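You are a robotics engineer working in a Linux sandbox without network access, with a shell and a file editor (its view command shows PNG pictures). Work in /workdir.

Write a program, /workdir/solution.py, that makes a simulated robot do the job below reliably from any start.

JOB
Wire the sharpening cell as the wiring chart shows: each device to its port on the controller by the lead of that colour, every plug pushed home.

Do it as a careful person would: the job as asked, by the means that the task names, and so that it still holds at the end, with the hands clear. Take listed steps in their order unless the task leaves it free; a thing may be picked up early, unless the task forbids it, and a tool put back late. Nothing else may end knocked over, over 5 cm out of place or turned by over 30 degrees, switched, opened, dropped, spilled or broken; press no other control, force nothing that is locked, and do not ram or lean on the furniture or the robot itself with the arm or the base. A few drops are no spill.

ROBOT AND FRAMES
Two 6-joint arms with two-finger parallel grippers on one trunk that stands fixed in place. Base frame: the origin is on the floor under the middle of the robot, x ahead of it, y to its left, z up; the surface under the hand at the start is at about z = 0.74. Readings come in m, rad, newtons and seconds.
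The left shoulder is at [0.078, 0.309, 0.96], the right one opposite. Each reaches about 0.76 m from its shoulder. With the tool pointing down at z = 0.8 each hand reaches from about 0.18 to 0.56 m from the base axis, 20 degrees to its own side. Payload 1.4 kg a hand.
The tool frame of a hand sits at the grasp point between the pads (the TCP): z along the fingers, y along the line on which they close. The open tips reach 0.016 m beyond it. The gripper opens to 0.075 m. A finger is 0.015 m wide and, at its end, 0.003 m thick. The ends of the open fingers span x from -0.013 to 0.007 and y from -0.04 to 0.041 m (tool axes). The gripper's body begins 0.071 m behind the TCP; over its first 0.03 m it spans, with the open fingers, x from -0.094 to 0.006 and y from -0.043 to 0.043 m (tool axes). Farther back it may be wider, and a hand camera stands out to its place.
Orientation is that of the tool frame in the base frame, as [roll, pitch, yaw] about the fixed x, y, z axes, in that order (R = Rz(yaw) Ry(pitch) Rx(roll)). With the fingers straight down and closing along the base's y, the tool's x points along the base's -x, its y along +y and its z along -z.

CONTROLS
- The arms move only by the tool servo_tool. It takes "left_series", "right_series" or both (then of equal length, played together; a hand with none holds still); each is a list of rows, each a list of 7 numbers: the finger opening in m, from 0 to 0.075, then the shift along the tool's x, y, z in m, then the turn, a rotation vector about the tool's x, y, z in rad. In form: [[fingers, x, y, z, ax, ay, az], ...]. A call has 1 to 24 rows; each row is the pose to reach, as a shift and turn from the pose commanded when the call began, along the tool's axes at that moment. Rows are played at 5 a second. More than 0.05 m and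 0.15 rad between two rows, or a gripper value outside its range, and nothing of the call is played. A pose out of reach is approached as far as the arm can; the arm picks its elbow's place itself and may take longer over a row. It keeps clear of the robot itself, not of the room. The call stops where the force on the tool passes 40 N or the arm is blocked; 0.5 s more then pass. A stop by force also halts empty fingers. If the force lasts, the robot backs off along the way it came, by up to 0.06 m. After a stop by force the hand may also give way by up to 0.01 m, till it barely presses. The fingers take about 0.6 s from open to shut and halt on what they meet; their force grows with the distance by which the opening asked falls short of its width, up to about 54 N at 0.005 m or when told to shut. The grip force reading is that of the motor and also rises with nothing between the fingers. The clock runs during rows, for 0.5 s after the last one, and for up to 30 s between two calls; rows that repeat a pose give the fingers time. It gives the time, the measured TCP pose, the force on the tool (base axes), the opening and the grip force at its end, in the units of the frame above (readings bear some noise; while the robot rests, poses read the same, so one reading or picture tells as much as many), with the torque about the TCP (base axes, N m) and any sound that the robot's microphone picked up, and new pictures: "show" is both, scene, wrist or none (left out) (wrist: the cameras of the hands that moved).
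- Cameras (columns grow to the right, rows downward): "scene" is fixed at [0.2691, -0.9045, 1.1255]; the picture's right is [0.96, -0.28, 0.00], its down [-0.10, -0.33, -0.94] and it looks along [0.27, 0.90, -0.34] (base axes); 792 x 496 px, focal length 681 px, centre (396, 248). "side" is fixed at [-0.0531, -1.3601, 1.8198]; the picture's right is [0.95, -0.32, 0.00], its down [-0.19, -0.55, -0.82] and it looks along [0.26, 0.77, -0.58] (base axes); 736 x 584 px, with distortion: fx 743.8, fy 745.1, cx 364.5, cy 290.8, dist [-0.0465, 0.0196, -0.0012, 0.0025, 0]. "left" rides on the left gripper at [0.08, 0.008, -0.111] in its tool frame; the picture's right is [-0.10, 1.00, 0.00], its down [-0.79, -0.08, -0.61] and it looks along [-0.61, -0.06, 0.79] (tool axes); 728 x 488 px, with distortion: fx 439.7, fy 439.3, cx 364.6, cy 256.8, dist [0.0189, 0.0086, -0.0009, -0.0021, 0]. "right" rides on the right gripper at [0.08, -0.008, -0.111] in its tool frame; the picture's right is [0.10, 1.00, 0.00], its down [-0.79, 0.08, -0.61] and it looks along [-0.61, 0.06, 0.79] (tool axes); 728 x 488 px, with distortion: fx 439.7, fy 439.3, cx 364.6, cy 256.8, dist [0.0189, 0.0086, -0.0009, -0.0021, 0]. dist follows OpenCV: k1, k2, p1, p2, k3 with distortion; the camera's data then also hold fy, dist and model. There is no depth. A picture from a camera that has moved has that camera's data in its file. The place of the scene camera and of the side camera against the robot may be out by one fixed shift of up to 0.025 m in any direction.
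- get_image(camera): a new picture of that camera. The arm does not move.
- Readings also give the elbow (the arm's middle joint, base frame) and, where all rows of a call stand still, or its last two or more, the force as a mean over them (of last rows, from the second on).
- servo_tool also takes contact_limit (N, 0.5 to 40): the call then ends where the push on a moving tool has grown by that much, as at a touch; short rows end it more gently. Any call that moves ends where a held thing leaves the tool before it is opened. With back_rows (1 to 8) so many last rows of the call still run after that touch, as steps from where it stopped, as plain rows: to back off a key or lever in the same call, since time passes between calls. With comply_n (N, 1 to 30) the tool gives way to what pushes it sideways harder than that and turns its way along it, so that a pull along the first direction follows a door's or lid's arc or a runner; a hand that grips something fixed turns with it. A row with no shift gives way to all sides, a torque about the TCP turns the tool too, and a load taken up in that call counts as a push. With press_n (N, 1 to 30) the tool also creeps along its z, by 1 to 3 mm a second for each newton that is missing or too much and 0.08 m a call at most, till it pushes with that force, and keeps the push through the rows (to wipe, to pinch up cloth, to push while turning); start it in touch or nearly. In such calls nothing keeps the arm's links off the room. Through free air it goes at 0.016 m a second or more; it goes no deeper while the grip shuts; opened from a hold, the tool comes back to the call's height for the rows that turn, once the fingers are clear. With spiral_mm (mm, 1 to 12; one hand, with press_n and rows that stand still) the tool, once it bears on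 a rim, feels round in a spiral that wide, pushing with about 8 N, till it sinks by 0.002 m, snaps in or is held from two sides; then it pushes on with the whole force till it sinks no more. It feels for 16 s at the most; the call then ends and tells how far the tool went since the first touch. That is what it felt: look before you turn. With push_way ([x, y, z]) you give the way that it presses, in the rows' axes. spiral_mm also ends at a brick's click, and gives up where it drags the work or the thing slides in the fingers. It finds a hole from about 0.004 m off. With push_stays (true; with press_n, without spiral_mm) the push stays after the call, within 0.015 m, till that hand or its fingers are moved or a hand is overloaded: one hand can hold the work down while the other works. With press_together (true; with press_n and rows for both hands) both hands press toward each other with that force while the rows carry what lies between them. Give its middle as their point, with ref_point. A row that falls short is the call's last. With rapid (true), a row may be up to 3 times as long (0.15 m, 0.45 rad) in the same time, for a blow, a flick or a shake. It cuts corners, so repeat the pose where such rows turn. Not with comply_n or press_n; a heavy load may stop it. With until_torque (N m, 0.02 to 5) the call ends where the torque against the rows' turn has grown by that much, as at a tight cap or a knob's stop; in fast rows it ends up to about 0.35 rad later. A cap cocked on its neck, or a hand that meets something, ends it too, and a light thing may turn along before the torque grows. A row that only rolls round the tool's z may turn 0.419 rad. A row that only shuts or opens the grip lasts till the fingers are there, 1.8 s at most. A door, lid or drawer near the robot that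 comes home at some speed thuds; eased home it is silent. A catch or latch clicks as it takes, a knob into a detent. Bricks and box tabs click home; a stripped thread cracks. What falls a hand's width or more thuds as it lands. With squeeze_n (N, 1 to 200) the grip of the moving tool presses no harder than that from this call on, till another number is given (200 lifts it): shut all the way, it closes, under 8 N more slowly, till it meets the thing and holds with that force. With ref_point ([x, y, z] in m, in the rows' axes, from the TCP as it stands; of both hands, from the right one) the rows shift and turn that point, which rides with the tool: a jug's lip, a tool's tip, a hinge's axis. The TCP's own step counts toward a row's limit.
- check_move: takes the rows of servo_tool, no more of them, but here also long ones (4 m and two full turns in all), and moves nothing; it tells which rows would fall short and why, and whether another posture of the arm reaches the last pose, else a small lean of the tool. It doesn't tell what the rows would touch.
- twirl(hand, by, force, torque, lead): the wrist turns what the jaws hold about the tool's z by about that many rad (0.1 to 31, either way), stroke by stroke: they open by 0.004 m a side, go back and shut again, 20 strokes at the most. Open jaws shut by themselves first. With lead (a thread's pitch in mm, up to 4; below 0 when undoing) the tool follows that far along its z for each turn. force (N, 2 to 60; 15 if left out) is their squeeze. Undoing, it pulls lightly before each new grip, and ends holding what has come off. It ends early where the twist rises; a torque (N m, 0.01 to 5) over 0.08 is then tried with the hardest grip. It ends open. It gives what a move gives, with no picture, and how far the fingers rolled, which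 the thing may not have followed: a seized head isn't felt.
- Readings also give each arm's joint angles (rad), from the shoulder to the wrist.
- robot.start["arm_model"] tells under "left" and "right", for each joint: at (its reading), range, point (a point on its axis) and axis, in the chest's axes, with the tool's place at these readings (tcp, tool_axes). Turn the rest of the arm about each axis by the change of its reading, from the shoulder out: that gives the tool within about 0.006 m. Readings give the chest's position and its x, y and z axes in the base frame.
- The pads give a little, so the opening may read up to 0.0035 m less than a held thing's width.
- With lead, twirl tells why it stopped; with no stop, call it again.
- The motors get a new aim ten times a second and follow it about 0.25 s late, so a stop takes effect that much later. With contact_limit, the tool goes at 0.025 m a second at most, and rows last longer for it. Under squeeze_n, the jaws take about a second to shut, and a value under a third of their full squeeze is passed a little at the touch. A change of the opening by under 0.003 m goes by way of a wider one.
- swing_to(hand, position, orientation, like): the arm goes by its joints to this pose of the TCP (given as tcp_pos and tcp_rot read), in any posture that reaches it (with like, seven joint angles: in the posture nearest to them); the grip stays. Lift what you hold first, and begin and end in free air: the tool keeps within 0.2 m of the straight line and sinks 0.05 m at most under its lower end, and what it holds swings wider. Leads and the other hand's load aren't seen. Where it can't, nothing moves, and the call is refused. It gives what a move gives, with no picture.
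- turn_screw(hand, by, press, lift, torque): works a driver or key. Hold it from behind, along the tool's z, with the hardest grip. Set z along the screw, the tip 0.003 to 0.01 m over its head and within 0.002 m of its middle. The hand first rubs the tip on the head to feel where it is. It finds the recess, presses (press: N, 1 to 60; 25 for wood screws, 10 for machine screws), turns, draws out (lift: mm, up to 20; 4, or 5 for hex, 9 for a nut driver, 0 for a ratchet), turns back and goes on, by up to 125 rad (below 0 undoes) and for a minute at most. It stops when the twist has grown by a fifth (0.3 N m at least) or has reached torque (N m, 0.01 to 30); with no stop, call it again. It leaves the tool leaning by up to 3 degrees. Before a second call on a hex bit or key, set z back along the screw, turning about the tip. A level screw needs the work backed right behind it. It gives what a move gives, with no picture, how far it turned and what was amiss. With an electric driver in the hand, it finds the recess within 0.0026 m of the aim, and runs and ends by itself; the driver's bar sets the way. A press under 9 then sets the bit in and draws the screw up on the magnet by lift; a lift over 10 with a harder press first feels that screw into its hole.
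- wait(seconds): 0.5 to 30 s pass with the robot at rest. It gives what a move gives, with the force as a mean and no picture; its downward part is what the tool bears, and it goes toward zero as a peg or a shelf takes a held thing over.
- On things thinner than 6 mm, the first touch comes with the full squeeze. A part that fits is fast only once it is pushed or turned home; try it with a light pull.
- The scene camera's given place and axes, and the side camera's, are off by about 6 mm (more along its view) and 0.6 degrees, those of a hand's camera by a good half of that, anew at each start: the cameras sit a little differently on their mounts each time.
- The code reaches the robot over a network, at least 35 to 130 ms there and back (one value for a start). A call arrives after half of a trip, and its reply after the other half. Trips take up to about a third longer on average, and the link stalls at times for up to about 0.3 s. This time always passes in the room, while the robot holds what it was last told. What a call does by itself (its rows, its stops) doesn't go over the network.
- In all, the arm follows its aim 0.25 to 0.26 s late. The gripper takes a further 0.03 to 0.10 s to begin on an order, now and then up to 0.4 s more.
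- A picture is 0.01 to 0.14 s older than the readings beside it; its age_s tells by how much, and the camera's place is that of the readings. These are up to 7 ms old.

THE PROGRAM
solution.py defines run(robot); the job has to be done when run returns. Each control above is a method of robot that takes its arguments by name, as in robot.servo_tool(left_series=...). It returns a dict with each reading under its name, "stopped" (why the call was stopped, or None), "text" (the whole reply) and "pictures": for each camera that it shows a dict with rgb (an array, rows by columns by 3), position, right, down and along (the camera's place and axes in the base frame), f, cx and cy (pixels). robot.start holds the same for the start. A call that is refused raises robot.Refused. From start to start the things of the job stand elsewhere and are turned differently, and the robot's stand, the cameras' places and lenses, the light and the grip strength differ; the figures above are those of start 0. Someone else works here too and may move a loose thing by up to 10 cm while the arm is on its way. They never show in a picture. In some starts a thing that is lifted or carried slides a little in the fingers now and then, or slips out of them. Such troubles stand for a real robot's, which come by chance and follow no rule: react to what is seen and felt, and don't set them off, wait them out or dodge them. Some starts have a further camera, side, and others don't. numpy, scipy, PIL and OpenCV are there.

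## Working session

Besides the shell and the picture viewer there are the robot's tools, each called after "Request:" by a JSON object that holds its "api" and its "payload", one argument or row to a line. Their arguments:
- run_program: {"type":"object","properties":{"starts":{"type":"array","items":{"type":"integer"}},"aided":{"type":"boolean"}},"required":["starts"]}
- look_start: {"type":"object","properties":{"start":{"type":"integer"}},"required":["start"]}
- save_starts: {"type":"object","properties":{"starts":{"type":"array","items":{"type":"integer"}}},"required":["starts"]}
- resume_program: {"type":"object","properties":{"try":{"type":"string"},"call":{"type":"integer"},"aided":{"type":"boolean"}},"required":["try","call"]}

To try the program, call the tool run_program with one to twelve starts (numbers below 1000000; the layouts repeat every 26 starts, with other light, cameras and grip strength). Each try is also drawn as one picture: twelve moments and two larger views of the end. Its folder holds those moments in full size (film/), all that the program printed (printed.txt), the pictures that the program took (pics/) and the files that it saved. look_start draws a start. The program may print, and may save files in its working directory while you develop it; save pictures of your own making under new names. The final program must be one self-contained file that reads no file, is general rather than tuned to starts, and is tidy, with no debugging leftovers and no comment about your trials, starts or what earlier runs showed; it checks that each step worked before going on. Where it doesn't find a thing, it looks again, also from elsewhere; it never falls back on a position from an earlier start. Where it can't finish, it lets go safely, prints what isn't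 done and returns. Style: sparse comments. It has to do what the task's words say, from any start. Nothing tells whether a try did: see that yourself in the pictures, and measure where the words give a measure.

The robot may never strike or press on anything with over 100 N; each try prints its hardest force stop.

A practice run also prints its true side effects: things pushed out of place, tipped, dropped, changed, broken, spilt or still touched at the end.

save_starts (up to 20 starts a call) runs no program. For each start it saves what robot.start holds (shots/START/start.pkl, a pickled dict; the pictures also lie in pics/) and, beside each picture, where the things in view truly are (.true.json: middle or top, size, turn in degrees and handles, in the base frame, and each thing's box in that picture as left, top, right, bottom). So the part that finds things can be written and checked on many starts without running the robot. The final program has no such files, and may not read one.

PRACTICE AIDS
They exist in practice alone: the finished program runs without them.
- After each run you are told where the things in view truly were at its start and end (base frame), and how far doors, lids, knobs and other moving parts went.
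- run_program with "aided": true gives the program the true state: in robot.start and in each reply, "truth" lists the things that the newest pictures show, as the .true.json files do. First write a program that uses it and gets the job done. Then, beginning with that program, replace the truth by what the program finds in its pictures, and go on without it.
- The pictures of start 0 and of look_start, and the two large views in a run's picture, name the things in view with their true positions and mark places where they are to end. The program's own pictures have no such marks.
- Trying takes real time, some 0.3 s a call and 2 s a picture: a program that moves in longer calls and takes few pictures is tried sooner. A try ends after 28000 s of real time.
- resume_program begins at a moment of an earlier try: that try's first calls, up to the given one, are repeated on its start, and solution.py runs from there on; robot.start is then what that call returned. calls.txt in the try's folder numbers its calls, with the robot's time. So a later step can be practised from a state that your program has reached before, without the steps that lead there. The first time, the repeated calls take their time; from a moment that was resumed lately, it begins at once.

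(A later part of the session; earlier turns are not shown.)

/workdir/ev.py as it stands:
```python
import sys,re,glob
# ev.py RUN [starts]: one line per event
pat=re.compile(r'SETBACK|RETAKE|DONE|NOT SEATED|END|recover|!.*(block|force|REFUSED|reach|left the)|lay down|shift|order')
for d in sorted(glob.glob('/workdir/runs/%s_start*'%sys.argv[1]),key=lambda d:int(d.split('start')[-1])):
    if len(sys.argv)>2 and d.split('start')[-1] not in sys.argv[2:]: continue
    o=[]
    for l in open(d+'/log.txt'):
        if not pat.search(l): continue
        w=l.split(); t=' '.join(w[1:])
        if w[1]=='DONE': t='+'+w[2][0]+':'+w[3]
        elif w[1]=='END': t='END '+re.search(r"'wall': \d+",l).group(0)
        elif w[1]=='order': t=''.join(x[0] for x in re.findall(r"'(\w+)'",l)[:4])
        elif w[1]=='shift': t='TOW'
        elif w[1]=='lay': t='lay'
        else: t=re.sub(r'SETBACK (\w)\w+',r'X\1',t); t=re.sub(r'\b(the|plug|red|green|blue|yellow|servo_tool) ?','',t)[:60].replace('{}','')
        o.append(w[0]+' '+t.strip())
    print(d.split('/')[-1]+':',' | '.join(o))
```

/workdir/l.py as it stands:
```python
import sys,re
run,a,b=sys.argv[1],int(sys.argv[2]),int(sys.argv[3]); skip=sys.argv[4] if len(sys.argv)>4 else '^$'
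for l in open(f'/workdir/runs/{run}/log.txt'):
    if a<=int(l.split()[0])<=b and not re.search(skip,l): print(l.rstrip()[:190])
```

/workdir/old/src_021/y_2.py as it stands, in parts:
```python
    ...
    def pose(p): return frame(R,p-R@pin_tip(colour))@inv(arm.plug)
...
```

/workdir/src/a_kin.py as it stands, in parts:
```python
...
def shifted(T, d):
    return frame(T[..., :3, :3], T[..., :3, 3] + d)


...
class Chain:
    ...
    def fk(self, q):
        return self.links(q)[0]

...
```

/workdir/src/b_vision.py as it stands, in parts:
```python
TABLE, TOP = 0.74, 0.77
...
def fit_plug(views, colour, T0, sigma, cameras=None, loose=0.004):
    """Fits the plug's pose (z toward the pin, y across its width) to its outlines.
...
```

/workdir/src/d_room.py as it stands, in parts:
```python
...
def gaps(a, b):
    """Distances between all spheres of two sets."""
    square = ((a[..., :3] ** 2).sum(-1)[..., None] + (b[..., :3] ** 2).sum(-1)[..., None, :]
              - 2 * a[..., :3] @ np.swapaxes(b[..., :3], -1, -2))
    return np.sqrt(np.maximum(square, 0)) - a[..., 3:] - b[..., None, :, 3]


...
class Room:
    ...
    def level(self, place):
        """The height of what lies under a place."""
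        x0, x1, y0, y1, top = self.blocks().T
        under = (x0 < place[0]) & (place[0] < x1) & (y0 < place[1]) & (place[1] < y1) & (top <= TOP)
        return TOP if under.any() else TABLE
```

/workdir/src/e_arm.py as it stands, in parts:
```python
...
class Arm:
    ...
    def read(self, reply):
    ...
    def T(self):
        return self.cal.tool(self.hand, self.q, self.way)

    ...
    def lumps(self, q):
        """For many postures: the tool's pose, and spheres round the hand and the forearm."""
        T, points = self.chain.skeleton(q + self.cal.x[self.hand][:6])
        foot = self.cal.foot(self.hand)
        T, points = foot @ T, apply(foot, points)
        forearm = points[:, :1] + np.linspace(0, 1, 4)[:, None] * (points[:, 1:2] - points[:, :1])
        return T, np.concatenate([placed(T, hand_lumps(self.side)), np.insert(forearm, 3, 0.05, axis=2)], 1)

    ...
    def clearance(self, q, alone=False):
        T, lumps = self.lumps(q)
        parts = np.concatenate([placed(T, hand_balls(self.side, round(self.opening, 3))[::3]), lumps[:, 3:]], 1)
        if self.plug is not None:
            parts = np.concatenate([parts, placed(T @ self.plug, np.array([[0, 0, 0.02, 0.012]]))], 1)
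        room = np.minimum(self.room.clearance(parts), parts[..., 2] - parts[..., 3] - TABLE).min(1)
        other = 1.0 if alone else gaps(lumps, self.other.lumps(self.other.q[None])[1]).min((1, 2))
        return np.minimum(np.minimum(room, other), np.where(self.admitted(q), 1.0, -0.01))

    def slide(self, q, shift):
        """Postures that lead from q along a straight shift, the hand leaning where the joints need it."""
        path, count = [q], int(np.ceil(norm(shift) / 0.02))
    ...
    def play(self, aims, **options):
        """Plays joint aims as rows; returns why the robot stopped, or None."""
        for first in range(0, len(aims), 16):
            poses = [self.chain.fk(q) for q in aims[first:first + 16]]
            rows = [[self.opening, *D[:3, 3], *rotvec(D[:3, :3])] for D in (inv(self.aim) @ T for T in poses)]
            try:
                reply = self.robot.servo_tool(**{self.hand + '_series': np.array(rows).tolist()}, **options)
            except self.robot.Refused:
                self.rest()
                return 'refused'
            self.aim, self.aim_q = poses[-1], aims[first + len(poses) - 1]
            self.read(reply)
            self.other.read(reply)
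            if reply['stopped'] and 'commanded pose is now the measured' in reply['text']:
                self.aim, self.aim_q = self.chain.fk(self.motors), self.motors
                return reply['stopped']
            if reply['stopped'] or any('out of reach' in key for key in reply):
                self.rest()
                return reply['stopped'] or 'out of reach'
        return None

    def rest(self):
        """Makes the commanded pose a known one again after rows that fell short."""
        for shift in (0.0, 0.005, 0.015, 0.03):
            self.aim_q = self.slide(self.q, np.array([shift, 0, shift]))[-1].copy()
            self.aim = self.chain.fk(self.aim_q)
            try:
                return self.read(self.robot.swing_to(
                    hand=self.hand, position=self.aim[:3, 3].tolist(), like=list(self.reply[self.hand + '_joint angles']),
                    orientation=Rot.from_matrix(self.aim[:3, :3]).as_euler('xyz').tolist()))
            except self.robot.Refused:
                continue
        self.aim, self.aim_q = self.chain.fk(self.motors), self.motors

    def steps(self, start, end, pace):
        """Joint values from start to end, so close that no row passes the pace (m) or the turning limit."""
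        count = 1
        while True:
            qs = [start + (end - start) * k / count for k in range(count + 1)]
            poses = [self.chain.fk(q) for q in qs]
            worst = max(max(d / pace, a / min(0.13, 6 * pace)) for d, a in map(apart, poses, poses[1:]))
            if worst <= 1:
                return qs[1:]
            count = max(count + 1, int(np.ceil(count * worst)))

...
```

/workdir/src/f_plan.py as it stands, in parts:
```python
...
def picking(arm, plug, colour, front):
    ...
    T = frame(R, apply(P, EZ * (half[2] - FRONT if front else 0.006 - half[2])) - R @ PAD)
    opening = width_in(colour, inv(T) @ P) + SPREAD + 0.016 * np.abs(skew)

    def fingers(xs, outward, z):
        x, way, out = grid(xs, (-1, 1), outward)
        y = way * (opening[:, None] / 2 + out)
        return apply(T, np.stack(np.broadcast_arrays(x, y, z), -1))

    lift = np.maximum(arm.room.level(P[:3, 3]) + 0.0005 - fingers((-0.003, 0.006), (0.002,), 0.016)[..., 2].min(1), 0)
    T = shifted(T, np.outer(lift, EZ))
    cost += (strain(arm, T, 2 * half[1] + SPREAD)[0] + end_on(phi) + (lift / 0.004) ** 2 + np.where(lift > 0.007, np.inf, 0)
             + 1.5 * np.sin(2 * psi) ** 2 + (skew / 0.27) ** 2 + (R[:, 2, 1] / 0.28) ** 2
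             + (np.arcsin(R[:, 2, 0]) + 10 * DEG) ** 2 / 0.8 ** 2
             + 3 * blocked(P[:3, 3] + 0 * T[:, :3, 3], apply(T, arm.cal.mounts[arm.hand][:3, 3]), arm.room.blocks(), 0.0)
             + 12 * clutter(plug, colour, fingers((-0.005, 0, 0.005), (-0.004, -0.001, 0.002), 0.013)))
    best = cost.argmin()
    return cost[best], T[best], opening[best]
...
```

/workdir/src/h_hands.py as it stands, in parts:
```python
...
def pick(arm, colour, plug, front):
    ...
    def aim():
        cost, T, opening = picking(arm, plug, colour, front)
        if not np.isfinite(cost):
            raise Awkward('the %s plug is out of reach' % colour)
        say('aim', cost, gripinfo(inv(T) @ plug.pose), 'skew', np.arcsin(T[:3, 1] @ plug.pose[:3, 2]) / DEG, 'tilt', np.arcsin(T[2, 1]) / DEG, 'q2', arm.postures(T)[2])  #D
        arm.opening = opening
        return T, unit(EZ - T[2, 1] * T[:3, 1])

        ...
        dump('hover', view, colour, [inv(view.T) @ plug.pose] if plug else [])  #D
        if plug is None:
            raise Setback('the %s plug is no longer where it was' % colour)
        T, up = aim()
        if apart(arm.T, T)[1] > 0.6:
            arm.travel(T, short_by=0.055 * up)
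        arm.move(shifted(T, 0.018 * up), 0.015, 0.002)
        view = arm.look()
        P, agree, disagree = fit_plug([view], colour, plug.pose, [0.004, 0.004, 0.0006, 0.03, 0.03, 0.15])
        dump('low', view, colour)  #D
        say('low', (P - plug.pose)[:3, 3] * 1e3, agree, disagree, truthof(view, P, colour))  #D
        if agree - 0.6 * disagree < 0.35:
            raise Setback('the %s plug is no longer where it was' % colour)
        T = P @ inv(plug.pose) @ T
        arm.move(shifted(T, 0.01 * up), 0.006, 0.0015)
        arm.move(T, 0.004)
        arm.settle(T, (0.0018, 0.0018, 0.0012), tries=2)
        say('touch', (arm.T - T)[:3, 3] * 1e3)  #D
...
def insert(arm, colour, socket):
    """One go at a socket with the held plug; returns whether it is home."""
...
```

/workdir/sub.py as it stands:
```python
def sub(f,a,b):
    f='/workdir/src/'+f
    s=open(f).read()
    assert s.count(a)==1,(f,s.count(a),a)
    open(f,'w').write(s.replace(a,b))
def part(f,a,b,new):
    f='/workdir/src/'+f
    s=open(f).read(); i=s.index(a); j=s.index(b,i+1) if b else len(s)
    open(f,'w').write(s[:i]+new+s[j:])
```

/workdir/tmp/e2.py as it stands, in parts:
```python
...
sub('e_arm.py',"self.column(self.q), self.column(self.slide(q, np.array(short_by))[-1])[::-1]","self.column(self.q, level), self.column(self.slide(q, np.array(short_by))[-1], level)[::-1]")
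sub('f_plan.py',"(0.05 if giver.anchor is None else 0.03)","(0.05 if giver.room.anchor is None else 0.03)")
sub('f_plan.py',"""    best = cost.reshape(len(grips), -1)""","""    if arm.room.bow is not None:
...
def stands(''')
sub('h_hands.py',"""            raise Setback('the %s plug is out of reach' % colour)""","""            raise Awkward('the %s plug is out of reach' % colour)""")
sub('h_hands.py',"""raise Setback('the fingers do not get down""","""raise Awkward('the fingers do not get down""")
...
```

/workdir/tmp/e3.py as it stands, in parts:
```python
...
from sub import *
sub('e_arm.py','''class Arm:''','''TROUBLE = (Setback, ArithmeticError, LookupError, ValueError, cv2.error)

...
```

```bash
cd /workdir && cp -r src old/src_030 && cat > tmp/ed1.py <<'E'
import sys; sys.path.insert(0,'/workdir')
from sub import *
part('e_arm.py',"            except self.robot.Refused:\n                self.rest()\n                return 'refused'","    def steps(",'''            except self.robot.Refused:
                reply = dict(self.reply, stopped='refused')
            self.aim, self.aim_q = poses[-1], aims[first + len(poses) - 1]
            self.read(reply)
            self.other.read(reply)
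            if reply['stopped'] or any('out of reach' in key for key in reply):
                self.other.rest()
                self.rest(*() if 'now the measured' in str(reply['stopped']) else (0.005, 0.015, 0.03))
                return reply['stopped'] or 'out of reach'
        return None

    def rest(self, *retreats):
        """Makes the commanded pose a known one again after a stop, a little farther from the stand if it must be."""
        for shift in (0.0, *retreats):
            self.aim_q = self.slide(self.motors, np.array([shift, 0, shift]))[-1].copy()
            self.aim = self.chain.fk(self.aim_q)
            try:
                reply = self.robot.swing_to(
                    hand=self.hand, position=self.aim[:3, 3].tolist(), like=list(self.reply[self.hand + '_joint angles']),
                    orientation=Rot.from_matrix(self.aim[:3, :3]).as_euler('xyz').tolist())
            except self.robot.Refused:
                continue
            self.other.read(reply)
            return self.read(reply)
        self.aim, self.aim_q = self.chain.fk(self.motors), self.motors

''')
sub('e_arm.py',"""        room = np.minimum(self.room.clearance(parts), parts[..., 2] - parts[..., 3] - TABLE).min(1)
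""","""        room = np.minimum(self.room.clearance(parts), parts[..., 2] - parts[..., 3] - TABLE).min(1)
        shoulder = np.r_[self.chain.foot, self.chain.shoulder[1]]
        upper = shoulder + np.array([0, 0.25, 0.5])[:, None] * (lumps[:, -4:-3, :3] - shoulder)
        own = np.concatenate([np.insert(upper, 3, (0.07, 0.05, 0.045), axis=2), 0 * lumps[:, :1] + [*shoulder[:2], 0.9, 0.075]], 1)
        room = np.minimum(room, gaps(parts[:, :-5], own).min((1, 2)))
""")
sub('h_hands.py',"""        P, agree, disagree = fit_plug([view], colour, plug.pose, [0.004, 0.004, 0.0006, 0.03, 0.03, 0.15])
""","""        P, agree, disagree = fit_plug([view], colour, plug.pose, [0.004, 0.004, 0.004, 0.03, 0.03, 0.15])
        ray = P[:3, 3] - view.T[:3, 3]
        P = shifted(P, -ray / ray[2] * max(P[2, 3] - plug.pose[2, 3] - 0.001, 0))
""")
sub('f_plan.py',"arm.room.level(P[:3, 3]) + 0.0005 - fingers","arm.room.level(P[:3, 3]) - 0.0007 - fingers")
E
python3 tmp/ed1.py; python3 - <<'E'
import numpy as np
print(np.insert(np.zeros((2,3,3)),3,(1,2,3),axis=2).shape)
E
python3 ev.py 030
```

```text
(2, 3, 4)
030_start2: 33 ygbr | 99 +y:3 | 171 +y:sensor | 247 +g:2 | 270 Xg is not between fingers | 354 +g:lamp | 372 Xb is not between fingers | 448 +b:CAM | 540 +b:camera | 609 +r:MOTOR | 674 Xr is not seen in fingers | 674 lay | 694 Xr is no longer where it was | 713 Xr is no longer where it was | 727 TOW | 796 Xr hands cannot pass | 796 lay | 824 Xr is not between fingers | 839 Xr is no longer where it was | 852 TOW | 951 +r:relay | 963 END 'wall': 2482
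030_start8: 33 bygr | 113 +b:CAM | 139 Xb is not between fingers | 148 Xb lies badly for hands | 160 TOW | 182 Xb is no longer where it was | 193 TOW | 262 Xb is not seen in fingers | 262 lay | 320 Xb fingers do not get down to | 333 TOW | 420 +b:camera | 492 +y:3 | 526 ! stopped in row 3 (right hand): held thing left tool; comma | 526 RETAKE right arm was stopped on its way | 612 +y:sensor | 666 RETAKE hands did not meet to pass | 932 Xg did not go into 2 | 932 lay | 1028 +g:2 | 1153 +g:lamp | 1247 +r:MOTOR | 1301 RETAKE hands did not meet to pass | 1397 +r:relay | 1409 END 'wall': 3404
030_start9: 33 gybr | 98 +g:2 | 217 +g:lamp | 295 +y:3 | 375 +y:sensor | 474 +b:CAM | 589 +b:camera | 665 +r:MOTOR | 757 +r:relay | 769 END 'wall': 2357
030_start10: 33 ygbr | 181 +y:3 | 254 +y:sensor | 329 +g:2 | 394 +g:lamp | 515 +b:CAM | 536 Xb is not between fingers | 634 +b:camera | 707 +r:MOTOR | 736 Xr hands cannot pass | 736 lay | 758 Xr is not between fingers | 782 Xr is not between fingers | 795 TOW | 890 +r:relay | 904 END 'wall': 2416
030_start11: 33 ygbr | 131 +y:3 | 212 +y:sensor | 282 +g:2 | 353 +g:lamp | 423 +b:CAM | 433 Xb lies badly for hands | 447 TOW | 562 +b:camera | 631 +r:MOTOR | 727 +r:relay | 732 ! None {'left hand out of reach': "row 6 (row 6: arm would m
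030_start12: 33 gybr | 94 +g:2 | 260 +g:lamp | 326 ! stopped in row 3 (left hand): arm was blocked; commanded p | 327 ! stopped in row 12 (left hand): arm was blocked; commanded | 357 ! stopped in row 3 (left hand): arm was blocked; commanded p | 358 ! stopped in row 12 (left hand): arm was blocked; commanded | 376 +y:3 | 435 RETAKE hands did not meet to pass | 511 +y:sensor | 541 Xb is not between fingers | 572 Xb is not between fingers | 603 Xb is not between fingers | 617 TOW | 696 RETAKE hands did not meet to pass | 720 RETAKE hands did not meet to pass | 746 RETAKE hands did not meet to pass | 751 Xb hands cannot pass | 751 lay | 836 RETAKE hands did not meet to pass | 912 +b:CAM | 952 RETAKE right arm was stopped on its way | 975 RETAKE hands did not meet to pass | 1031 RETAKE hands did not meet to pass | 1064 RETAKE hands did not meet to pass | 1099 RETAKE hands did not meet to pass | 1104 Xb hands cannot pass | 1104 lay | 1198 +b:camera | 1246 RETAKE hands did not meet to pass | 1271 RETAKE hands did not meet to pass | 1330 RETAKE hands did not meet to pass | 1365 RETAKE hands did not meet to pass | 1421 +r:MOTOR | 1517 +r:relay | 1530 END 'wall': 3451
030_start13: 33 ygbr | 99 +y:3 | 174 +y:sensor | 247 +g:2 | 342 +g:lamp | 417 +b:CAM | 488 Xb is not seen in fingers | 488 lay | 521 RETAKE has shifted in fingers | 522 Xb hands cannot pass | 522 lay | 549 RETAKE left arm cannot reach a pose | 552 RETAKE has shifted in fingers | 558 RETAKE other hand does not make out | 562 Xb hands cannot pass | 562 lay | 579 TOW | 643 Xb is not seen in fingers | 643 lay | 723 +b:camera | 724 ! stopped in row 1 (left hand): force on tool passed its lim | 818 +r:MOTOR | 828 Xr lies badly for hands | 841 TOW | 897 Xr hands cannot pass | 897 lay | 932 Xr fingers do not get down to |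 945 TOW | 1013 RETAKE hands did not meet to pass | 1040 RETAKE hands did not meet to pass | 1149 +r:relay | 1166 END 'wall': 3006
030_start14: 33 ygbr | 100 +y:3 | 171 +y:sensor | 250 +g:2 | 367 +g:lamp | 384 Xb is not between fingers | 402 Xb is not between fingers | 420 Xb is not between fingers | 433 TOW | 472 Xb is not between fingers | 499 Xb is not between fingers | 521 Xb is not between fingers | 534 TOW | 563 Xb is not between fingers | 639 +r:MOTOR | 732 +r:relay | 766 Xb is not between fingers | 816 Xb is not between fingers | 816 lay | 845 Xb is no longer where it was | 857 TOW | 892 Xb is no longer where it was | 915 Xb is no longer where it was | 949 Xb fingers do not get down to | 957 Xb right arm was stopped on its way | 994 Xb fingers do not get down to | 1001 Xb right arm was stopped on its way | 1013 Xb is no longer where it was | 1025 Xb right arm was stopped on its way | 1038 Xb lies badly for hands | 1050 TOW | 1065 Xb lies badly for hands | 1072 Xb right arm was stopped on its way | 1089 Xb lies badly for hands | 1103 TOW | 1119 Xb lies badly for hands | 1131 TOW | 1148 Xb lies badly for hands | 1162 TOW | 1188 Xb is no longer where it was | 1204 Xb is no longer where it was | 1225 Xb is not between fingers | 1238 TOW | 1262 Xb is no longer where it was | 1279 NOT SEATED relay | 1280 END 'wall': 3708
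030_start15: 33 bygr | 47 Xb is not between fingers | 62 Xb is not between fingers | 81 Xb is not between fingers | 94 TOW | 124 Xb is not between fingers | 143 Xb is not between fingers | 165 Xb is not between fingers | 178 TOW | 213 Xb is not between fingers | 287 +y:3 | 352 +y:sensor | 420 +g:2 | 476 Xg left arm cannot reach a pose | 476 lay | 508 ! stopped in row 5 (left hand): force on tool passed its lim | 508 Xg left arm was stopped on its way | 539 Xg fingers do not get down to | 548 ! None {'left hand out of reach': "row 11 (row 11: arm would | 549 Xg left arm was stopped on its way | 648 +g:lamp | 728 +r:MOTOR | 844 +r:relay | 855 ! REFUSED swing_to it found no way re; nothing moved
030_start16: 33 gybr | 108 +g:2 | 288 ! stopped in row 3 (left hand): arm was blocked; commanded p | 294 ! stopped in row 2 (left hand): arm was blocked (hand on som | 304 +g:lamp | 399 +y:3 | 503 +y:sensor | 608 +b:CAM | 639 Xb is not between fingers | 650 Xb is no longer where it was | 761 +b:camera | 802 RETAKE hands did not meet to pass | 837 RETAKE hands did not meet to pass | 953 +r:MOTOR | 986 Xr fingers do not get down to | 999 TOW | 1039 Xr fingers do not get down to | 1052 TOW | 1085 Xr fingers do not get down to | 1098 TOW | 1413 +r:relay | 1429 NOT SEATED lamp | 1430 END 'wall': 3297
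030_start17: 33 brgy | 47 Xb is not between fingers | 66 Xb is not between fingers | 81 Xb is not between fingers | 95 TOW | 177 +b:CAM | 266 +b:camera | 350 +r:MOTOR | 379 RETAKE other hand does not make out | 453 +r:relay | 528 +g:2 | 640 +g:lamp | 706 +y:3 | 718 Xy lies badly for hands | 731 TOW | 761 ! stopped in row 9 (right hand): arm was blocked; commanded | 761 Xy right arm was stopped on its way | 768 Xy right arm was stopped on its way | 780 TOW | 795 Xy is no longer where it was | 820 Xy fingers do not get down to | 827 Xy right arm was stopped on its way | 834 Xy right arm was stopped on its way | 846 NOT SEATED 3 | 875 Xy fingers do not get down to | 882 Xy right arm was stopped on its way | 904 Xy fingers do not get down to | 917 TOW | 945 ! stopped in row 1 (right hand): force on tool passed its li | 949 ! stopped in row 5 (right hand): held thing left tool; comma | 949 RETAKE right arm was stopped on its way | 949 Xy is not between fingers | 982 Xy fingers do not get down to | 996 TOW | 1033 Xy right arm was stopped on its way | 1045 Xy cable is not in sight | 1075 Xy right arm was stopped on its way | 1099 Xy right arm was stopped on its way | 1123 Xy right arm was stopped on its way | 1135 Xy cable is not in sight | 1166 Xy right arm was stopped on its way | 1193 Xy right arm was stopped on its way | 1205 Xy cable is not in sight | 1238 Xy right arm was stopped on its way | 1266 Xy right arm was stopped on its way | 1292 Xy right arm was stopped on its way | 1304 Xy cable is not in sight | 1330 Xy right arm was stopped on its way | 1354 Xy right arm was stopped on its way | 1366 Xy cable is not in sight | 1377 END 'wall': 3469
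030_start18: 33 gybr | 105 +g:2 | 155 RETAKE hands did not meet to pass | 214 +g:lamp | 231 Xy is not between fingers | 303 +y:3 | 353 RETAKE hands did not meet to pass | 380 ! stopped in row 16 (right hand): arm was blocked; commanded | 380 Xy right arm was stopped on its way | 380 lay | 530 +y:sensor | 692 +b:CAM | 749 RETAKE hands did not meet to pass | 784 RETAKE hands did not meet to pass | 819 RETAKE hands did not meet to pass | 824 Xb hands cannot pass | 824 lay | 892 RETAKE hands did not meet to pass | 927 RETAKE hands did not meet to pass | 962 RETAKE hands did not meet to pass | 967 Xb hands cannot pass | 967 lay | 1001 Xb fingers do not get down to | 1014 TOW | 1062 Xb fingers do not get down to | 1075 TOW | 1155 RETAKE hands did not meet to pass | 1190 RETAKE hands did not meet to pass | 1301 +b:camera | 1365 RETAKE hands did not meet to pass | 1400 RETAKE hands did not meet to pass | 1727 Xr did not go into MOTOR | 1727 lay | 1745 END 'wall': 3729
```

```bash
cd /workdir && python3 l.py 030_start2 585 800 'fit |option|lower|again' | cut -c1-175; cat m.py
```

```text
 585 in hand left [phi 29.9 psi 180 s -6.0 off 1.4 y -0.1] -> [phi 29.9 psi 180 s -5.9 off 1.4 y -0.2] 0.92 0.012 TRUE (-4.3 4.4 2.1) tilt 1 yaw -20.0
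 585 hole True 9 (5.6 -1.6)
 590 in hand left [phi 29.9 psi 180 s -5.9 off 1.4 y -0.2] -> [phi 29.9 psi 180 s -6.0 off 1.4 y -0.1] 0.92 0.012 TRUE (-7.7 1.0 1.8) tilt 0 yaw -19.0
 590 hole True 7 (-2.4 -3.8)
 606    ! servo_tool None {'heard': 'snap'}
 609 push 4:-2.3 8:-5.6 11:-10.9 relaxed -8.56 True TRUE (-6.8 1.0 2.2) tilt 0 yaw -19.0
 609 DONE red MOTOR (0.946 -0.323 0.014)
 616 find red 0 right [] 1 TRUE [0.405, -0.085, 0.784] t0 y-19.0 z[0.76, 0.807] [0.595, -0.212, 0.746] t90 y21.0 z[0.74, 0.753]
 619 find red 1 right ['(0.591 -0.211 0.747)'] 0 TRUE [0.405, -0.085, 0.784] t0 y-19.0 z[0.76, 0.807] [0.595, -0.212, 0.746] t90 y21.0 z[0.74, 0.753]
 619 plan red relay 11.99 (0.591 -0.211 0.747) (0.357 -0.934 0.000) right rear
 619 aim 5.42 [phi 70.0 psi 180 s -7.5 off 1.4 y 1.7] skew 13.00 tilt -3.975e-15 q2 0.99
 621 aim 5.28 [phi 70.0 psi 180 s -7.5 off 1.4 y 1.7] skew 13.00 tilt -3.975e-15 q2 1.02
 624 low (0.100 0.103 0.169) 1.00 0 TRUE (-7.3 2.6 0.7) tilt 90 yaw 21.0
 629 touch (-0.4 0.1 1.0)
 630 shut right [phi 69.9 psi -180 s -7.7 off 2.4 y 1.3] 0.0119 None
 632 in hand right [phi 69.9 psi -180 s -7.8 off 2.5 y 0.0] -> [phi 70.6 psi 180 s -8.8 off 2.3 y 0.3] 0.92 0.0119 TRUE (-5.5 2.8 1.1) tilt 90 yaw 34.0
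 632 meet right 2.46 (0.408 -0.192 0.916) (0.442 0.857 0.266) [phi -90.0 psi 90 s 11.5 off -0.0 y 0.0] q2 1.87 1.83
 636 in hand right [phi 70.6 psi 180 s -8.8 off 2.3 y 0.3] -> [phi 70.6 psi 180 s -8.7 off 2.2 y -0.1] 0.81 0.012 TRUE (-8.6 1.9 -0.7) tilt 106 yaw 159.0
 643 take (1.0 -1.8 0.9) 0.66 0.57 0 TRUE (-6.9 1.1 -0.6) tilt 106 yaw 159.0
 646 take (-0.1 0.1 1.3) 0.38 0.55 0 TRUE (-5.7 0.7 -1.2) tilt 106 yaw 159.0
 648 at (-0.191 -0.100 0.489) giver moved 0.25
 649 shut left [phi -90.7 psi 90 s 11.3 off -0.3 y -0.1] 0.0119 None
 655 in hand left [phi -90.7 psi 90 s 11.3 off -0.3 y -0.0] -> [phi -90.8 psi 90 s 10.7 off -0.8 y 0.2] 0.92 0.0118 TRUE (-5.8 0.6 -0.0) tilt 105 yaw 158.0
 655 meet left 3.23 (0.411 -0.210 0.963) (0.765 0.332 -0.552) [phi 20.0 psi 0 s -5.5 off 0.0 y 0.0] q2 1.29 2.76
 657 in hand left [phi -90.8 psi 90 s 10.7 off -0.8 y 0.2] -> [phi -90.8 psi 90 s 10.8 off -1.5 y 0.1] 0.94 0.0118 TRUE (-3.0 2.9 2.9) tilt 58 yaw 93.0
 662 take (-3.5 -0.7 -3.4) 1.85 0.73 0 TRUE (-3.0 0.0 6.4) tilt 57 yaw 92.0
 664 take (0.9 1.6 -0.0) 0.59 0.69 0 TRUE (-3.4 0.9 5.4) tilt 57 yaw 92.0
 667 at (0.580 0.440 -0.383) giver moved 0.19
 668 shut right [phi 20.2 psi -0 s -5.3 off -0.7 y 0.4] 0.0135 None
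 674 in hand: slid? 0.10 [phi 21.5 psi 0 s -6.4 off -9.1 y 1.0]
 674 in hand right [phi 20.2 psi -10 s -5.3 off -0.7 y 0.0] -> [phi 20.8 psi -0 s 0.9 off -6.1 y 0.7] 0.23 0.0123 TRUE (-21.0 -7.2 10.1) tilt 62 yaw 105.0
 674 SETBACK red the red plug is not seen in the fingers
 674 lay down (0.541 -0.053 0.780) 3.36
 683 find red 0 right [] 1 TRUE [0.405, -0.085, 0.784] t0 y-19.0 z[0.76, 0.807] [0.551, -0.049, 0.749] t88 y-178.0 z[0.74, 0.758]
 686 find red 1 right ['(0.548 -0.046 0.748)'] 0 TRUE [0.405, -0.085, 0.784] t0 y-19.0 z[0.76, 0.807] [0.551, -0.049, 0.749] t88 y-178.0 z[0.74, 0.758]
 686 plan red relay 10.85 (0.548 -0.046 0.748) (-0.132 0.991 0.000) left front
 688 aim 3.29 [phi 125.0 psi 165 s 11.5 off 2.5 y -2.9] skew 13.00 tilt 6.10 q2 1.13
 691 aim 2.88 [phi 125.0 psi 165 s 11.5 off 3.3 y -0.6] skew -6.865e-16 tilt 10.48 q2 1.12
 694 low (-3.5 7.4 0.3) 0.42 0.38 TRUE (-7.4 10.6 -1.6) tilt 87 yaw -177.0
 694 SETBACK red the red plug is no longer where it was
 700 find red 0 right [] 1 TRUE [0.405, -0.085, 0.784] t0 y-19.0 z[0.76, 0.807] [0.55, -0.048, 0.749] t88 y-178.0 z[0.74, 0.759]
 703 find red 1 right ['(0.546 -0.048 0.748)'] 1 TRUE [0.405, -0.085, 0.784] t0 y-19.0 z[0.76, 0.807] [0.55, -0.048, 0.749] t88 y-178.0 z[0.74, 0.759]
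 703 plan red relay 12.65 (0.546 -0.048 0.748) (-0.088 0.996 0.000) left front
 704 aim 5.11 [phi -115.0 psi -15 s 11.5 off -3.9 y -1.5] skew 13.00 tilt -15.73 q2 1.11
 707 aim 2.46 [phi -180.0 psi -165 s 11.5 off 0.0 y -2.6] skew 13.00 tilt -10.26 q2 1.12
 713 low (-6.4 -2.4 -0.2) 0.30 0.43 TRUE (-18.8 18.3 5.4) tilt 86 yaw 137.0
 713 SETBACK red the red plug is no longer where it was
 727 shift red (0.546 -0.048 0.748) 641 57 1.90
 736 tow right (0.522 -0.052 0.818) (-1.3 -0.3 0.2) gap 0.002
 736 tow to (0.577 -0.197 0.767) 1.72
 743 find red 0 right [] 1 TRUE [0.406, -0.086, 0.787] t4 y-20.0 z[0.763, 0.811] [0.577, -0.13, 0.747] t90 y-111.0 z[0.74, 0.755]
 745 find red 1 right ['(0.574 -0.128 0.747)'] 0 TRUE [0.406, -0.086, 0.787] t4 y-20.0 z[0.763, 0.811] [0.577, -0.13, 0.747] t90 y-111.0 z[0.74, 0.755]
 745 plan red relay 13.26 (0.574 -0.128 0.747) (0.942 -0.336 0.000) right rear
 745 aim 6.19 [phi -65.0 psi 105 s -7.5 off -2.2 y 0.1] skew -7.793e-16 tilt -3.82 q2 1.00
 748 aim 6.02 [phi -65.0 psi 180 s -7.5 off -2.0 y 0.0] skew 2.09e-16 tilt 1.403e-14 q2 1.12
 750 low (1.2 1.0 0.2) 0.93 0.06897 TRUE (-4.0 2.0 -0.3) tilt 90 yaw -111.0
 757 touch (1.0 -0.4 3.4)
 758 shut right [phi -64.8 psi 180 s -6.3 off -5.3 y -0.3] 0.012 None
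 760 in hand right [phi -64.8 psi 180 s -6.3 off -5.3 y 0.0] -> [phi -63.3 psi -180 s -5.1 off -6.0 y 0.1] 0.69 0.012 TRUE (-4.1 2.0 -0.8) tilt 88 yaw -98.0
 760 meet right 1.64 (0.456 -0.143 0.930) (0.865 0.498 0.065) [phi -120.0 psi -90 s 11.5 off -0.0 y 0.0] q2 1.64 1.26
 762 in hand right [phi -63.3 psi -180 s -5.1 off -6.0 y 0.1] -> [phi -63.4 psi 180 s -4.5 off -6.4 y -0.3] 0.61 0.0119 TRUE (-4.0 2.2 -1.7) tilt 92 yaw -65.0
 767 take (-0.3 -1.7 0.2) 3.49 0.66 0.05128 TRUE (-3.5 1.5 -0.1) tilt 92 yaw -65.0
 769 take (0.356 0.568 -0.167) 0.91 0.70 0.032 TRUE (-4.0 1.8 -0.6) tilt 92 yaw -65.0
 774 at (0.832 -0.191 0.786) giver moved 0.51
 775 shut left [phi -119.7 psi -91 s 12.6 off -0.3 y -0.2] 0.0119 None
 780 in hand left [phi -119.7 psi -90 s 12.6 off -0.3 y -0.0] -> [phi -119.7 psi -90 s 13.0 off 0.3 y 0.0] 0.94 0.0118 TRUE (-4.4 2.2 0.2) tilt 92 yaw -65.0
 780 meet left 3.17 (0.434 -0.088 0.943) (0.483 0.827 -0.288) [phi 15.0 psi 180 s -5.5 off -0.0 y 0.0] q2 1.34 2.57
 782 in hand left [phi -119.7 psi -90 s 13.0 off 0.3 y 0.0] -> [phi -119.7 psi -90 s 13.2 off 0.2 y 0.1] 0.80 0.0118 TRUE (-0.5 1.4 3.7) tilt 74 yaw -25.0
 786 take (3.0 2.3 0.2) 0.74 0.73 0.09449 TRUE (-1.9 3.2 5.5) tilt 74 yaw -25.0
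 788 take (1.2 -0.1 -1.9) 1.41 0.69 0.09231 TRUE (-4.9 2.5 5.3) tilt 74 yaw -25.0
 790 at (-0.174 0.247 -0.457) giver moved 0.21
 791 shut right [phi 14.7 psi -180 s -5.0 off 0.0 y 0.2] 0.012 None
 796 in hand: slid? 0.38 [phi 14.6 psi -180 s -1.0 off -1.8 y -0.6]
 796 in hand right [phi 14.7 psi -180 s -5.0 off 0.0 y 0.0] -> [phi 15.2 psi -180 s 3.5 off -5.8 y -1.1] 0.49 0.012 TRUE (-12.9 -3.5 4.3) tilt 74 yaw -25.0
 796 SETBACK red the hands cannot pass the red plug
 796 lay down (0.541 -0.053 0.774) 3.16
import sys,cv2,os
from mont import *
# m.py out cols total_width files...
ims=[]
for f in sys.argv[4:]:
    if os.path.exists(f):
        i=cv2.imread(f)[...,::-1].copy(); cv2.putText(i,os.path.basename(f)[:-4],(4,16),0,.55,(255,0,255),1,cv2.LINE_AA); ims.append(i)
save(sys.argv[1],mont(ims,int(sys.argv[2]),int(sys.argv[3]) or None))
```

```bash
cd /workdir && R=runs/030_start2; python3 m.py tmp/m.png 5 1400 $R/d0657_hand.jpg $R/d0664_take.jpg $R/d0674_hand.jpg $R/d0694_low.jpg $R/d0713_low.jpg $R/d0782_hand.jpg $R/d0788_take.jpg $R/d0796_hand.jpg $R/d0760_hand.jpg $R/d0750_low.jpg
```

```text
(no output)
```

View /workdir/tmp/m.png

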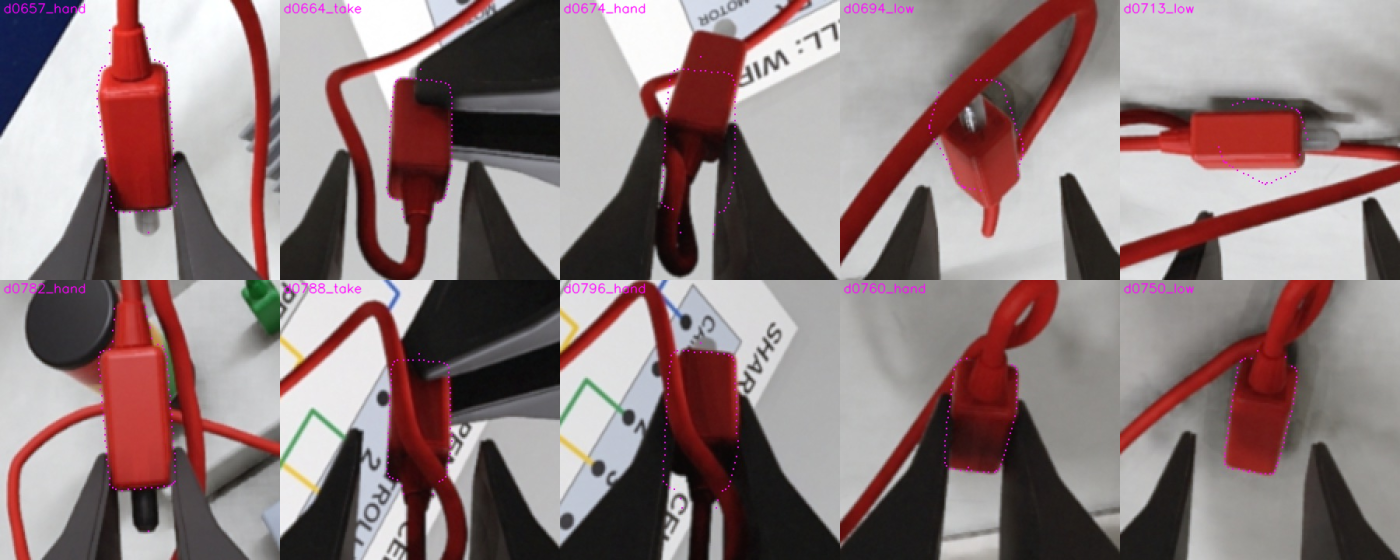

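```bash
cd /workdir && for x in "8 235 262" "13 440 490" "13 615 643" "10 725 736" "13 880 897"; do set -- $x; echo "== $1"; python3 l.py 030_start$1 $2 $3 'fit |option|lower|again|take |find|aim|touch' | sed 's/TRUE.*//' | cut -c1-150; done; ls runs/030_start8 | grep -E "d02[456]"| tr '\n' ' '; ls runs/030_start13 | grep -E "d0(4[6-8]|6[34]|89)" | tr '\n' ' '; ls runs/030_start10 | grep -E "d07[23]" | tr '\n' ' '
```

```text
== 8
 235 shut right [phi -90.4 psi 90 s 11.3 off 0.0 y -0.1] 0.0088 None
 240 in hand right [phi -90.4 psi 90 s 11.3 off 0.0 y -0.0] -> [phi -90.5 psi 90 s 12.7 off 2.1 y -0.1] 0.93 0.0087 
 240 meet right 5.56 (0.510 0.172 0.935) (0.814 -0.411 -0.409) [phi 25.0 psi 90 s -5.0 off 0.0 y 0.0] q2 1.24 2.48
 243 in hand right [phi -90.5 psi 90 s 12.7 off 2.1 y -0.1] -> [phi -90.5 psi 90 s 12.7 off 2.2 y 0.0] 0.94 0.0087 
 255 at (-0.553 0.060 0.929) giver moved 0.17
 256 shut left [phi 24.8 psi 90 s -5.6 off 0.9 y 0.1] 0.0092 None
 262 in hand: slid? 0.11 [phi 24.8 psi 90 s -6.7 off 0.4 y -0.3]
 262 in hand left [phi 24.8 psi 90 s -5.6 off 0.9 y 0.0] -> [phi 24.8 psi 90 s -6.7 off 0.4 y -0.3] 0.11 0.0092 
 262 SETBACK blue the blue plug is not seen in the fingers
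 262 lay down (0.531 0.072 0.778) 2.74
== 13
 443 plan blue camera 14.22 (0.502 0.289 0.748) (-0.101 0.995 0.000) left rear
 447 low (0.7 1.2 0.1) 0.98 0 
 451 shut left [phi 104.9 psi -165 s -6.6 off 4.7 y 0.1] 0.0156 None
 453 in hand left [phi 104.9 psi -180 s -6.6 off 4.7 y 0.0] -> [phi 105.8 psi 180 s -8.1 off 5.6 y -0.1] 0.93 0.0156 
 453 meet left 2.92 (0.422 0.212 0.932) (-0.843 0.531 -0.087) [phi -105.0 psi 90 s 11.0 off -0.0 y 0.0] q2 1.44 1.57
 455 in hand left [phi 105.8 psi 180 s -8.1 off 5.6 y -0.1] -> [phi 105.8 psi 180 s -7.9 off 5.5 y -0.2] 0.76 0.0156 
 465 at (-0.449 0.325 0.052) giver moved 0.16
 466 shut right [phi -104.8 psi 90 s 10.6 off -0.2 y 0.3] 0.0092 None
 471 in hand right [phi -104.8 psi 90 s 10.6 off -0.2 y 0.0] -> [phi -104.3 psi 90 s 11.3 off 3.3 y -0.3] 0.94 0.0089 
 471 meet right 6.03 (0.453 0.215 0.972) (0.897 -0.344 -0.278) [phi 30.0 psi 90 s -5.0 off 0.0 y 0.0] q2 1.28 2.66
 474 in hand right [phi -104.3 psi 90 s 11.3 off 3.3 y -0.3] -> [phi -104.3 psi 90 s 11.7 off 3.3 y -0.2] 0.93 0.0089 
 481 at (-0.5 -0.1 1.2) giver moved 0.79
 482 shut left [phi 29.5 psi 90 s -5.8 off 1.0 y -0.1] 0.009 None
 488 in hand: slid? -0.36 [phi 29.4 psi 89 s -3.5 off -2.4 y 2.2]
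 488 in hand left [phi 29.5 psi 90 s -5.8 off 1.0 y 0.0] -> [phi 29.7 psi 91 s -29.9 off -14.8 y 7.2] -0.33 0.009 
 488 SETBACK blue the blue plug is not seen in the fingers
 488 lay down (0.544 0.127 0.777) 3.02
== 13
 622 at (0.494 0.071 0.741) giver moved 0.19
 623 shut right [phi -135.4 psi 0 s 11.9 off -0.1 y 0.1] 0.0158 None
 628 in hand right [phi -135.4 psi 0 s 11.9 off -0.1 y 0.0] -> [phi -135.6 psi -0 s 11.2 off 1.7 y 0.1] 0.94 0.0157 
 628 meet right 3.13 (0.470 0.127 0.950) (0.348 -0.928 -0.134) [phi 20.0 psi 90 s -5.0 off -0.0 y 0.0] q2 1.19 2.42
 630 in hand right [phi -135.6 psi -0 s 11.2 off 1.7 y 0.1] -> [phi -135.7 psi -0 s 11.4 off 2.0 y -0.1] 0.83 0.0157 
 636 at (0.6 -0.1 1.4) giver moved 1.42
 637 shut left [phi 20.4 psi 90 s -6.5 off -0.0 y -0.1] 0.009 None
 643 in hand: slid? 0.21 [phi 20.4 psi 90 s -7.7 off -1.0 y -0.4]
 643 in hand left [phi 20.4 psi 90 s -6.5 off -0.0 y 0.0] -> [phi -14.5 psi 90 s -8.4 off -8.5 y -0.6] 0.23 0.0089 
 643 SETBACK blue the blue plug is not seen in the fingers
 643 lay down (0.544 0.092 0.781) 3.46
== 10
 728 low (-0.153 -0.185 0.243) 0.85 0 
 734 shut right [phi -85.2 psi -90 s 10.5 off -0.6 y -0.8] 0.0118 None
 736 in hand right [phi -85.2 psi -90 s 10.5 off -0.6 y -0.0] -> [phi -85.3 psi -90 s 10.9 off -0.1 y 0.1] 0.94 0.0118 
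 736 SETBACK red the hands cannot pass the red plug
 736 lay down (0.545 -0.053 0.767) 1.73
== 13
 883 low (-0.125 0.815 0.492) 1.00 0 
 895 shut right [phi -100.4 psi 15 s 10.6 off -0.9 y -0.6] 0.0119 None
 897 in hand right [phi -100.4 psi 0 s 10.6 off -0.9 y -0.0] -> [phi -100.7 psi 0 s 10.9 off 0.4 y -0.0] 0.91 0.0119 
 897 SETBACK red the hands cannot pass the red plug
 897 lay down (0.545 -0.088 0.758) 1.37
d0240_hand.jpg d0243_hand.jpg d0249_take.jpg d0253_take.jpg d0262_hand.jpg d0461_take.jpg d0463_take.jpg d0471_hand.jpg d0474_hand.jpg d0478_take.jpg d0480_take.jpg d0488_hand.jpg d0630_hand.jpg d0633_take.jpg d0635_take.jpg d0643_hand.jpg d0897_hand.jpg d0722_hover.jpg d0728_low.jpg d0736_hand.jpg 
```

```bash
cd /workdir && R=runs/030_start; python3 m.py tmp/m.png 6 1500 ${R}8/d0253_take.jpg ${R}8/d0262_hand.jpg ${R}13/d0480_take.jpg ${R}13/d0488_hand.jpg ${R}13/d0635_take.jpg ${R}13/d0643_hand.jpg; grep -h "shut" runs/030_start*/log.txt | wc -l; python3 - <<'E'
import glob,re
for f in sorted(glob.glob('/workdir/runs/030_start*/log.txt')):
    L=open(f).read().split('\n'); o=[]
    for i,l in enumerate(L):
        if ' shut ' in l and ' at ' in L[i-1]:
            g=float(l.split(']')[1].split()[0])*1e3
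            n=next((m for m in L[i+1:i+6] if 'in hand ' in m),None)
            if n: 
                w=n.split(']')[-1].split(); 
                o.append('%.1f>%.1f%s'%(g,float(w[1])*1e3,'' if float(w[0])>.6 else '(%s@%s)'%(w[0],l.split()[0])))
    print(f.split('/')[-2],' '.join(o))
E
```

```text
274
030_start10 12.0>11.9 11.8>11.8 11.9>11.9 12.3>12.2 8.9>8.9 16.1>16.1 9.0>8.8 16.1>16.1 11.9>11.9 11.8>11.8 12.2>12.2
030_start11 12.1>12.1 12.0>12.0 12.0>12.0 12.3>12.3 9.4>8.9 9.1>8.6 15.8>15.8 11.9>11.9 11.8>11.8 12.0>12.0(0.54@690)
030_start12 12.5>12.4 14.5>11.6 11.9>11.8 12.0>12.0 11.9>11.9 9.2>9.1 15.7>15.7 9.1>8.6 9.1>8.8(0.60@1152) 12.6>11.8 12.3>12.3 11.5>11.5 11.9>11.9
030_start13 12.0>12.0 12.1>12.0 12.1>12.1 12.2>12.2 9.3>9.2 9.2>8.9 9.0>9.0(-0.33@482) 15.8>15.7 9.0>8.9(0.23@637) 9.7>9.1 12.0>12.0 11.7>11.7 12.2>12.1
030_start14 12.2>12.1 12.2>12.1 11.7>11.7 12.0>11.9 12.2>12.1 11.8>11.8 12.0>11.9 12.2>12.2
030_start15 11.9>11.9 12.0>11.9 12.0>12.0 12.2>12.1 12.3>11.7 11.9>11.9 12.1>12.1(0.57@684) 11.8>11.8 11.9>11.9
030_start16 12.1>12.1 11.6>11.6 12.3>12.2 11.8>11.8 12.1>12.0 9.1>9.0 9.0>9.0 16.3>16.3 11.9>11.9 11.8>11.7 12.5>12.7
030_start17 9.2>9.1 9.1>8.9 15.8>15.8 11.9>11.9 12.0>11.9 12.2>12.2 12.2>12.2 11.6>11.6 11.9>11.9 12.0>12.0 12.3>11.8
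030_start18 11.9>11.9 11.8>11.8 12.6>11.9 12.0>11.9 12.1>12.1 11.4>11.4 12.0>11.9 8.5>8.5 15.8>15.7 8.9>8.6 9.2>9.2 12.0>12.0
030_start2 12.2>12.1 12.1>12.1 12.1>12.0 12.1>12.1 8.9>8.8 8.7>8.7 16.1>16.0 12.0>12.0 11.9>11.8 13.5>12.3(0.23@668) 11.9>11.8 12.0>12.0(0.49@791) 12.2>11.8 12.4>12.1(0.55@915)
030_start8 10.9>10.8(0.56@65) 8.8>8.7 9.2>9.2(0.11@256) 9.2>9.1(0.56@384) 12.1>12.1 12.1>12.1 12.4>12.4 12.2>12.2 11.5>11.5 11.9>11.9 12.2>12.2 11.9>11.8 12.3>12.2
030_start9 12.2>12.2 11.9>11.9 12.2>12.2 12.0>12.0 9.0>9.0 8.8>8.8 16.6>16.5 12.0>12.0 11.6>11.6 12.1>12.1
```

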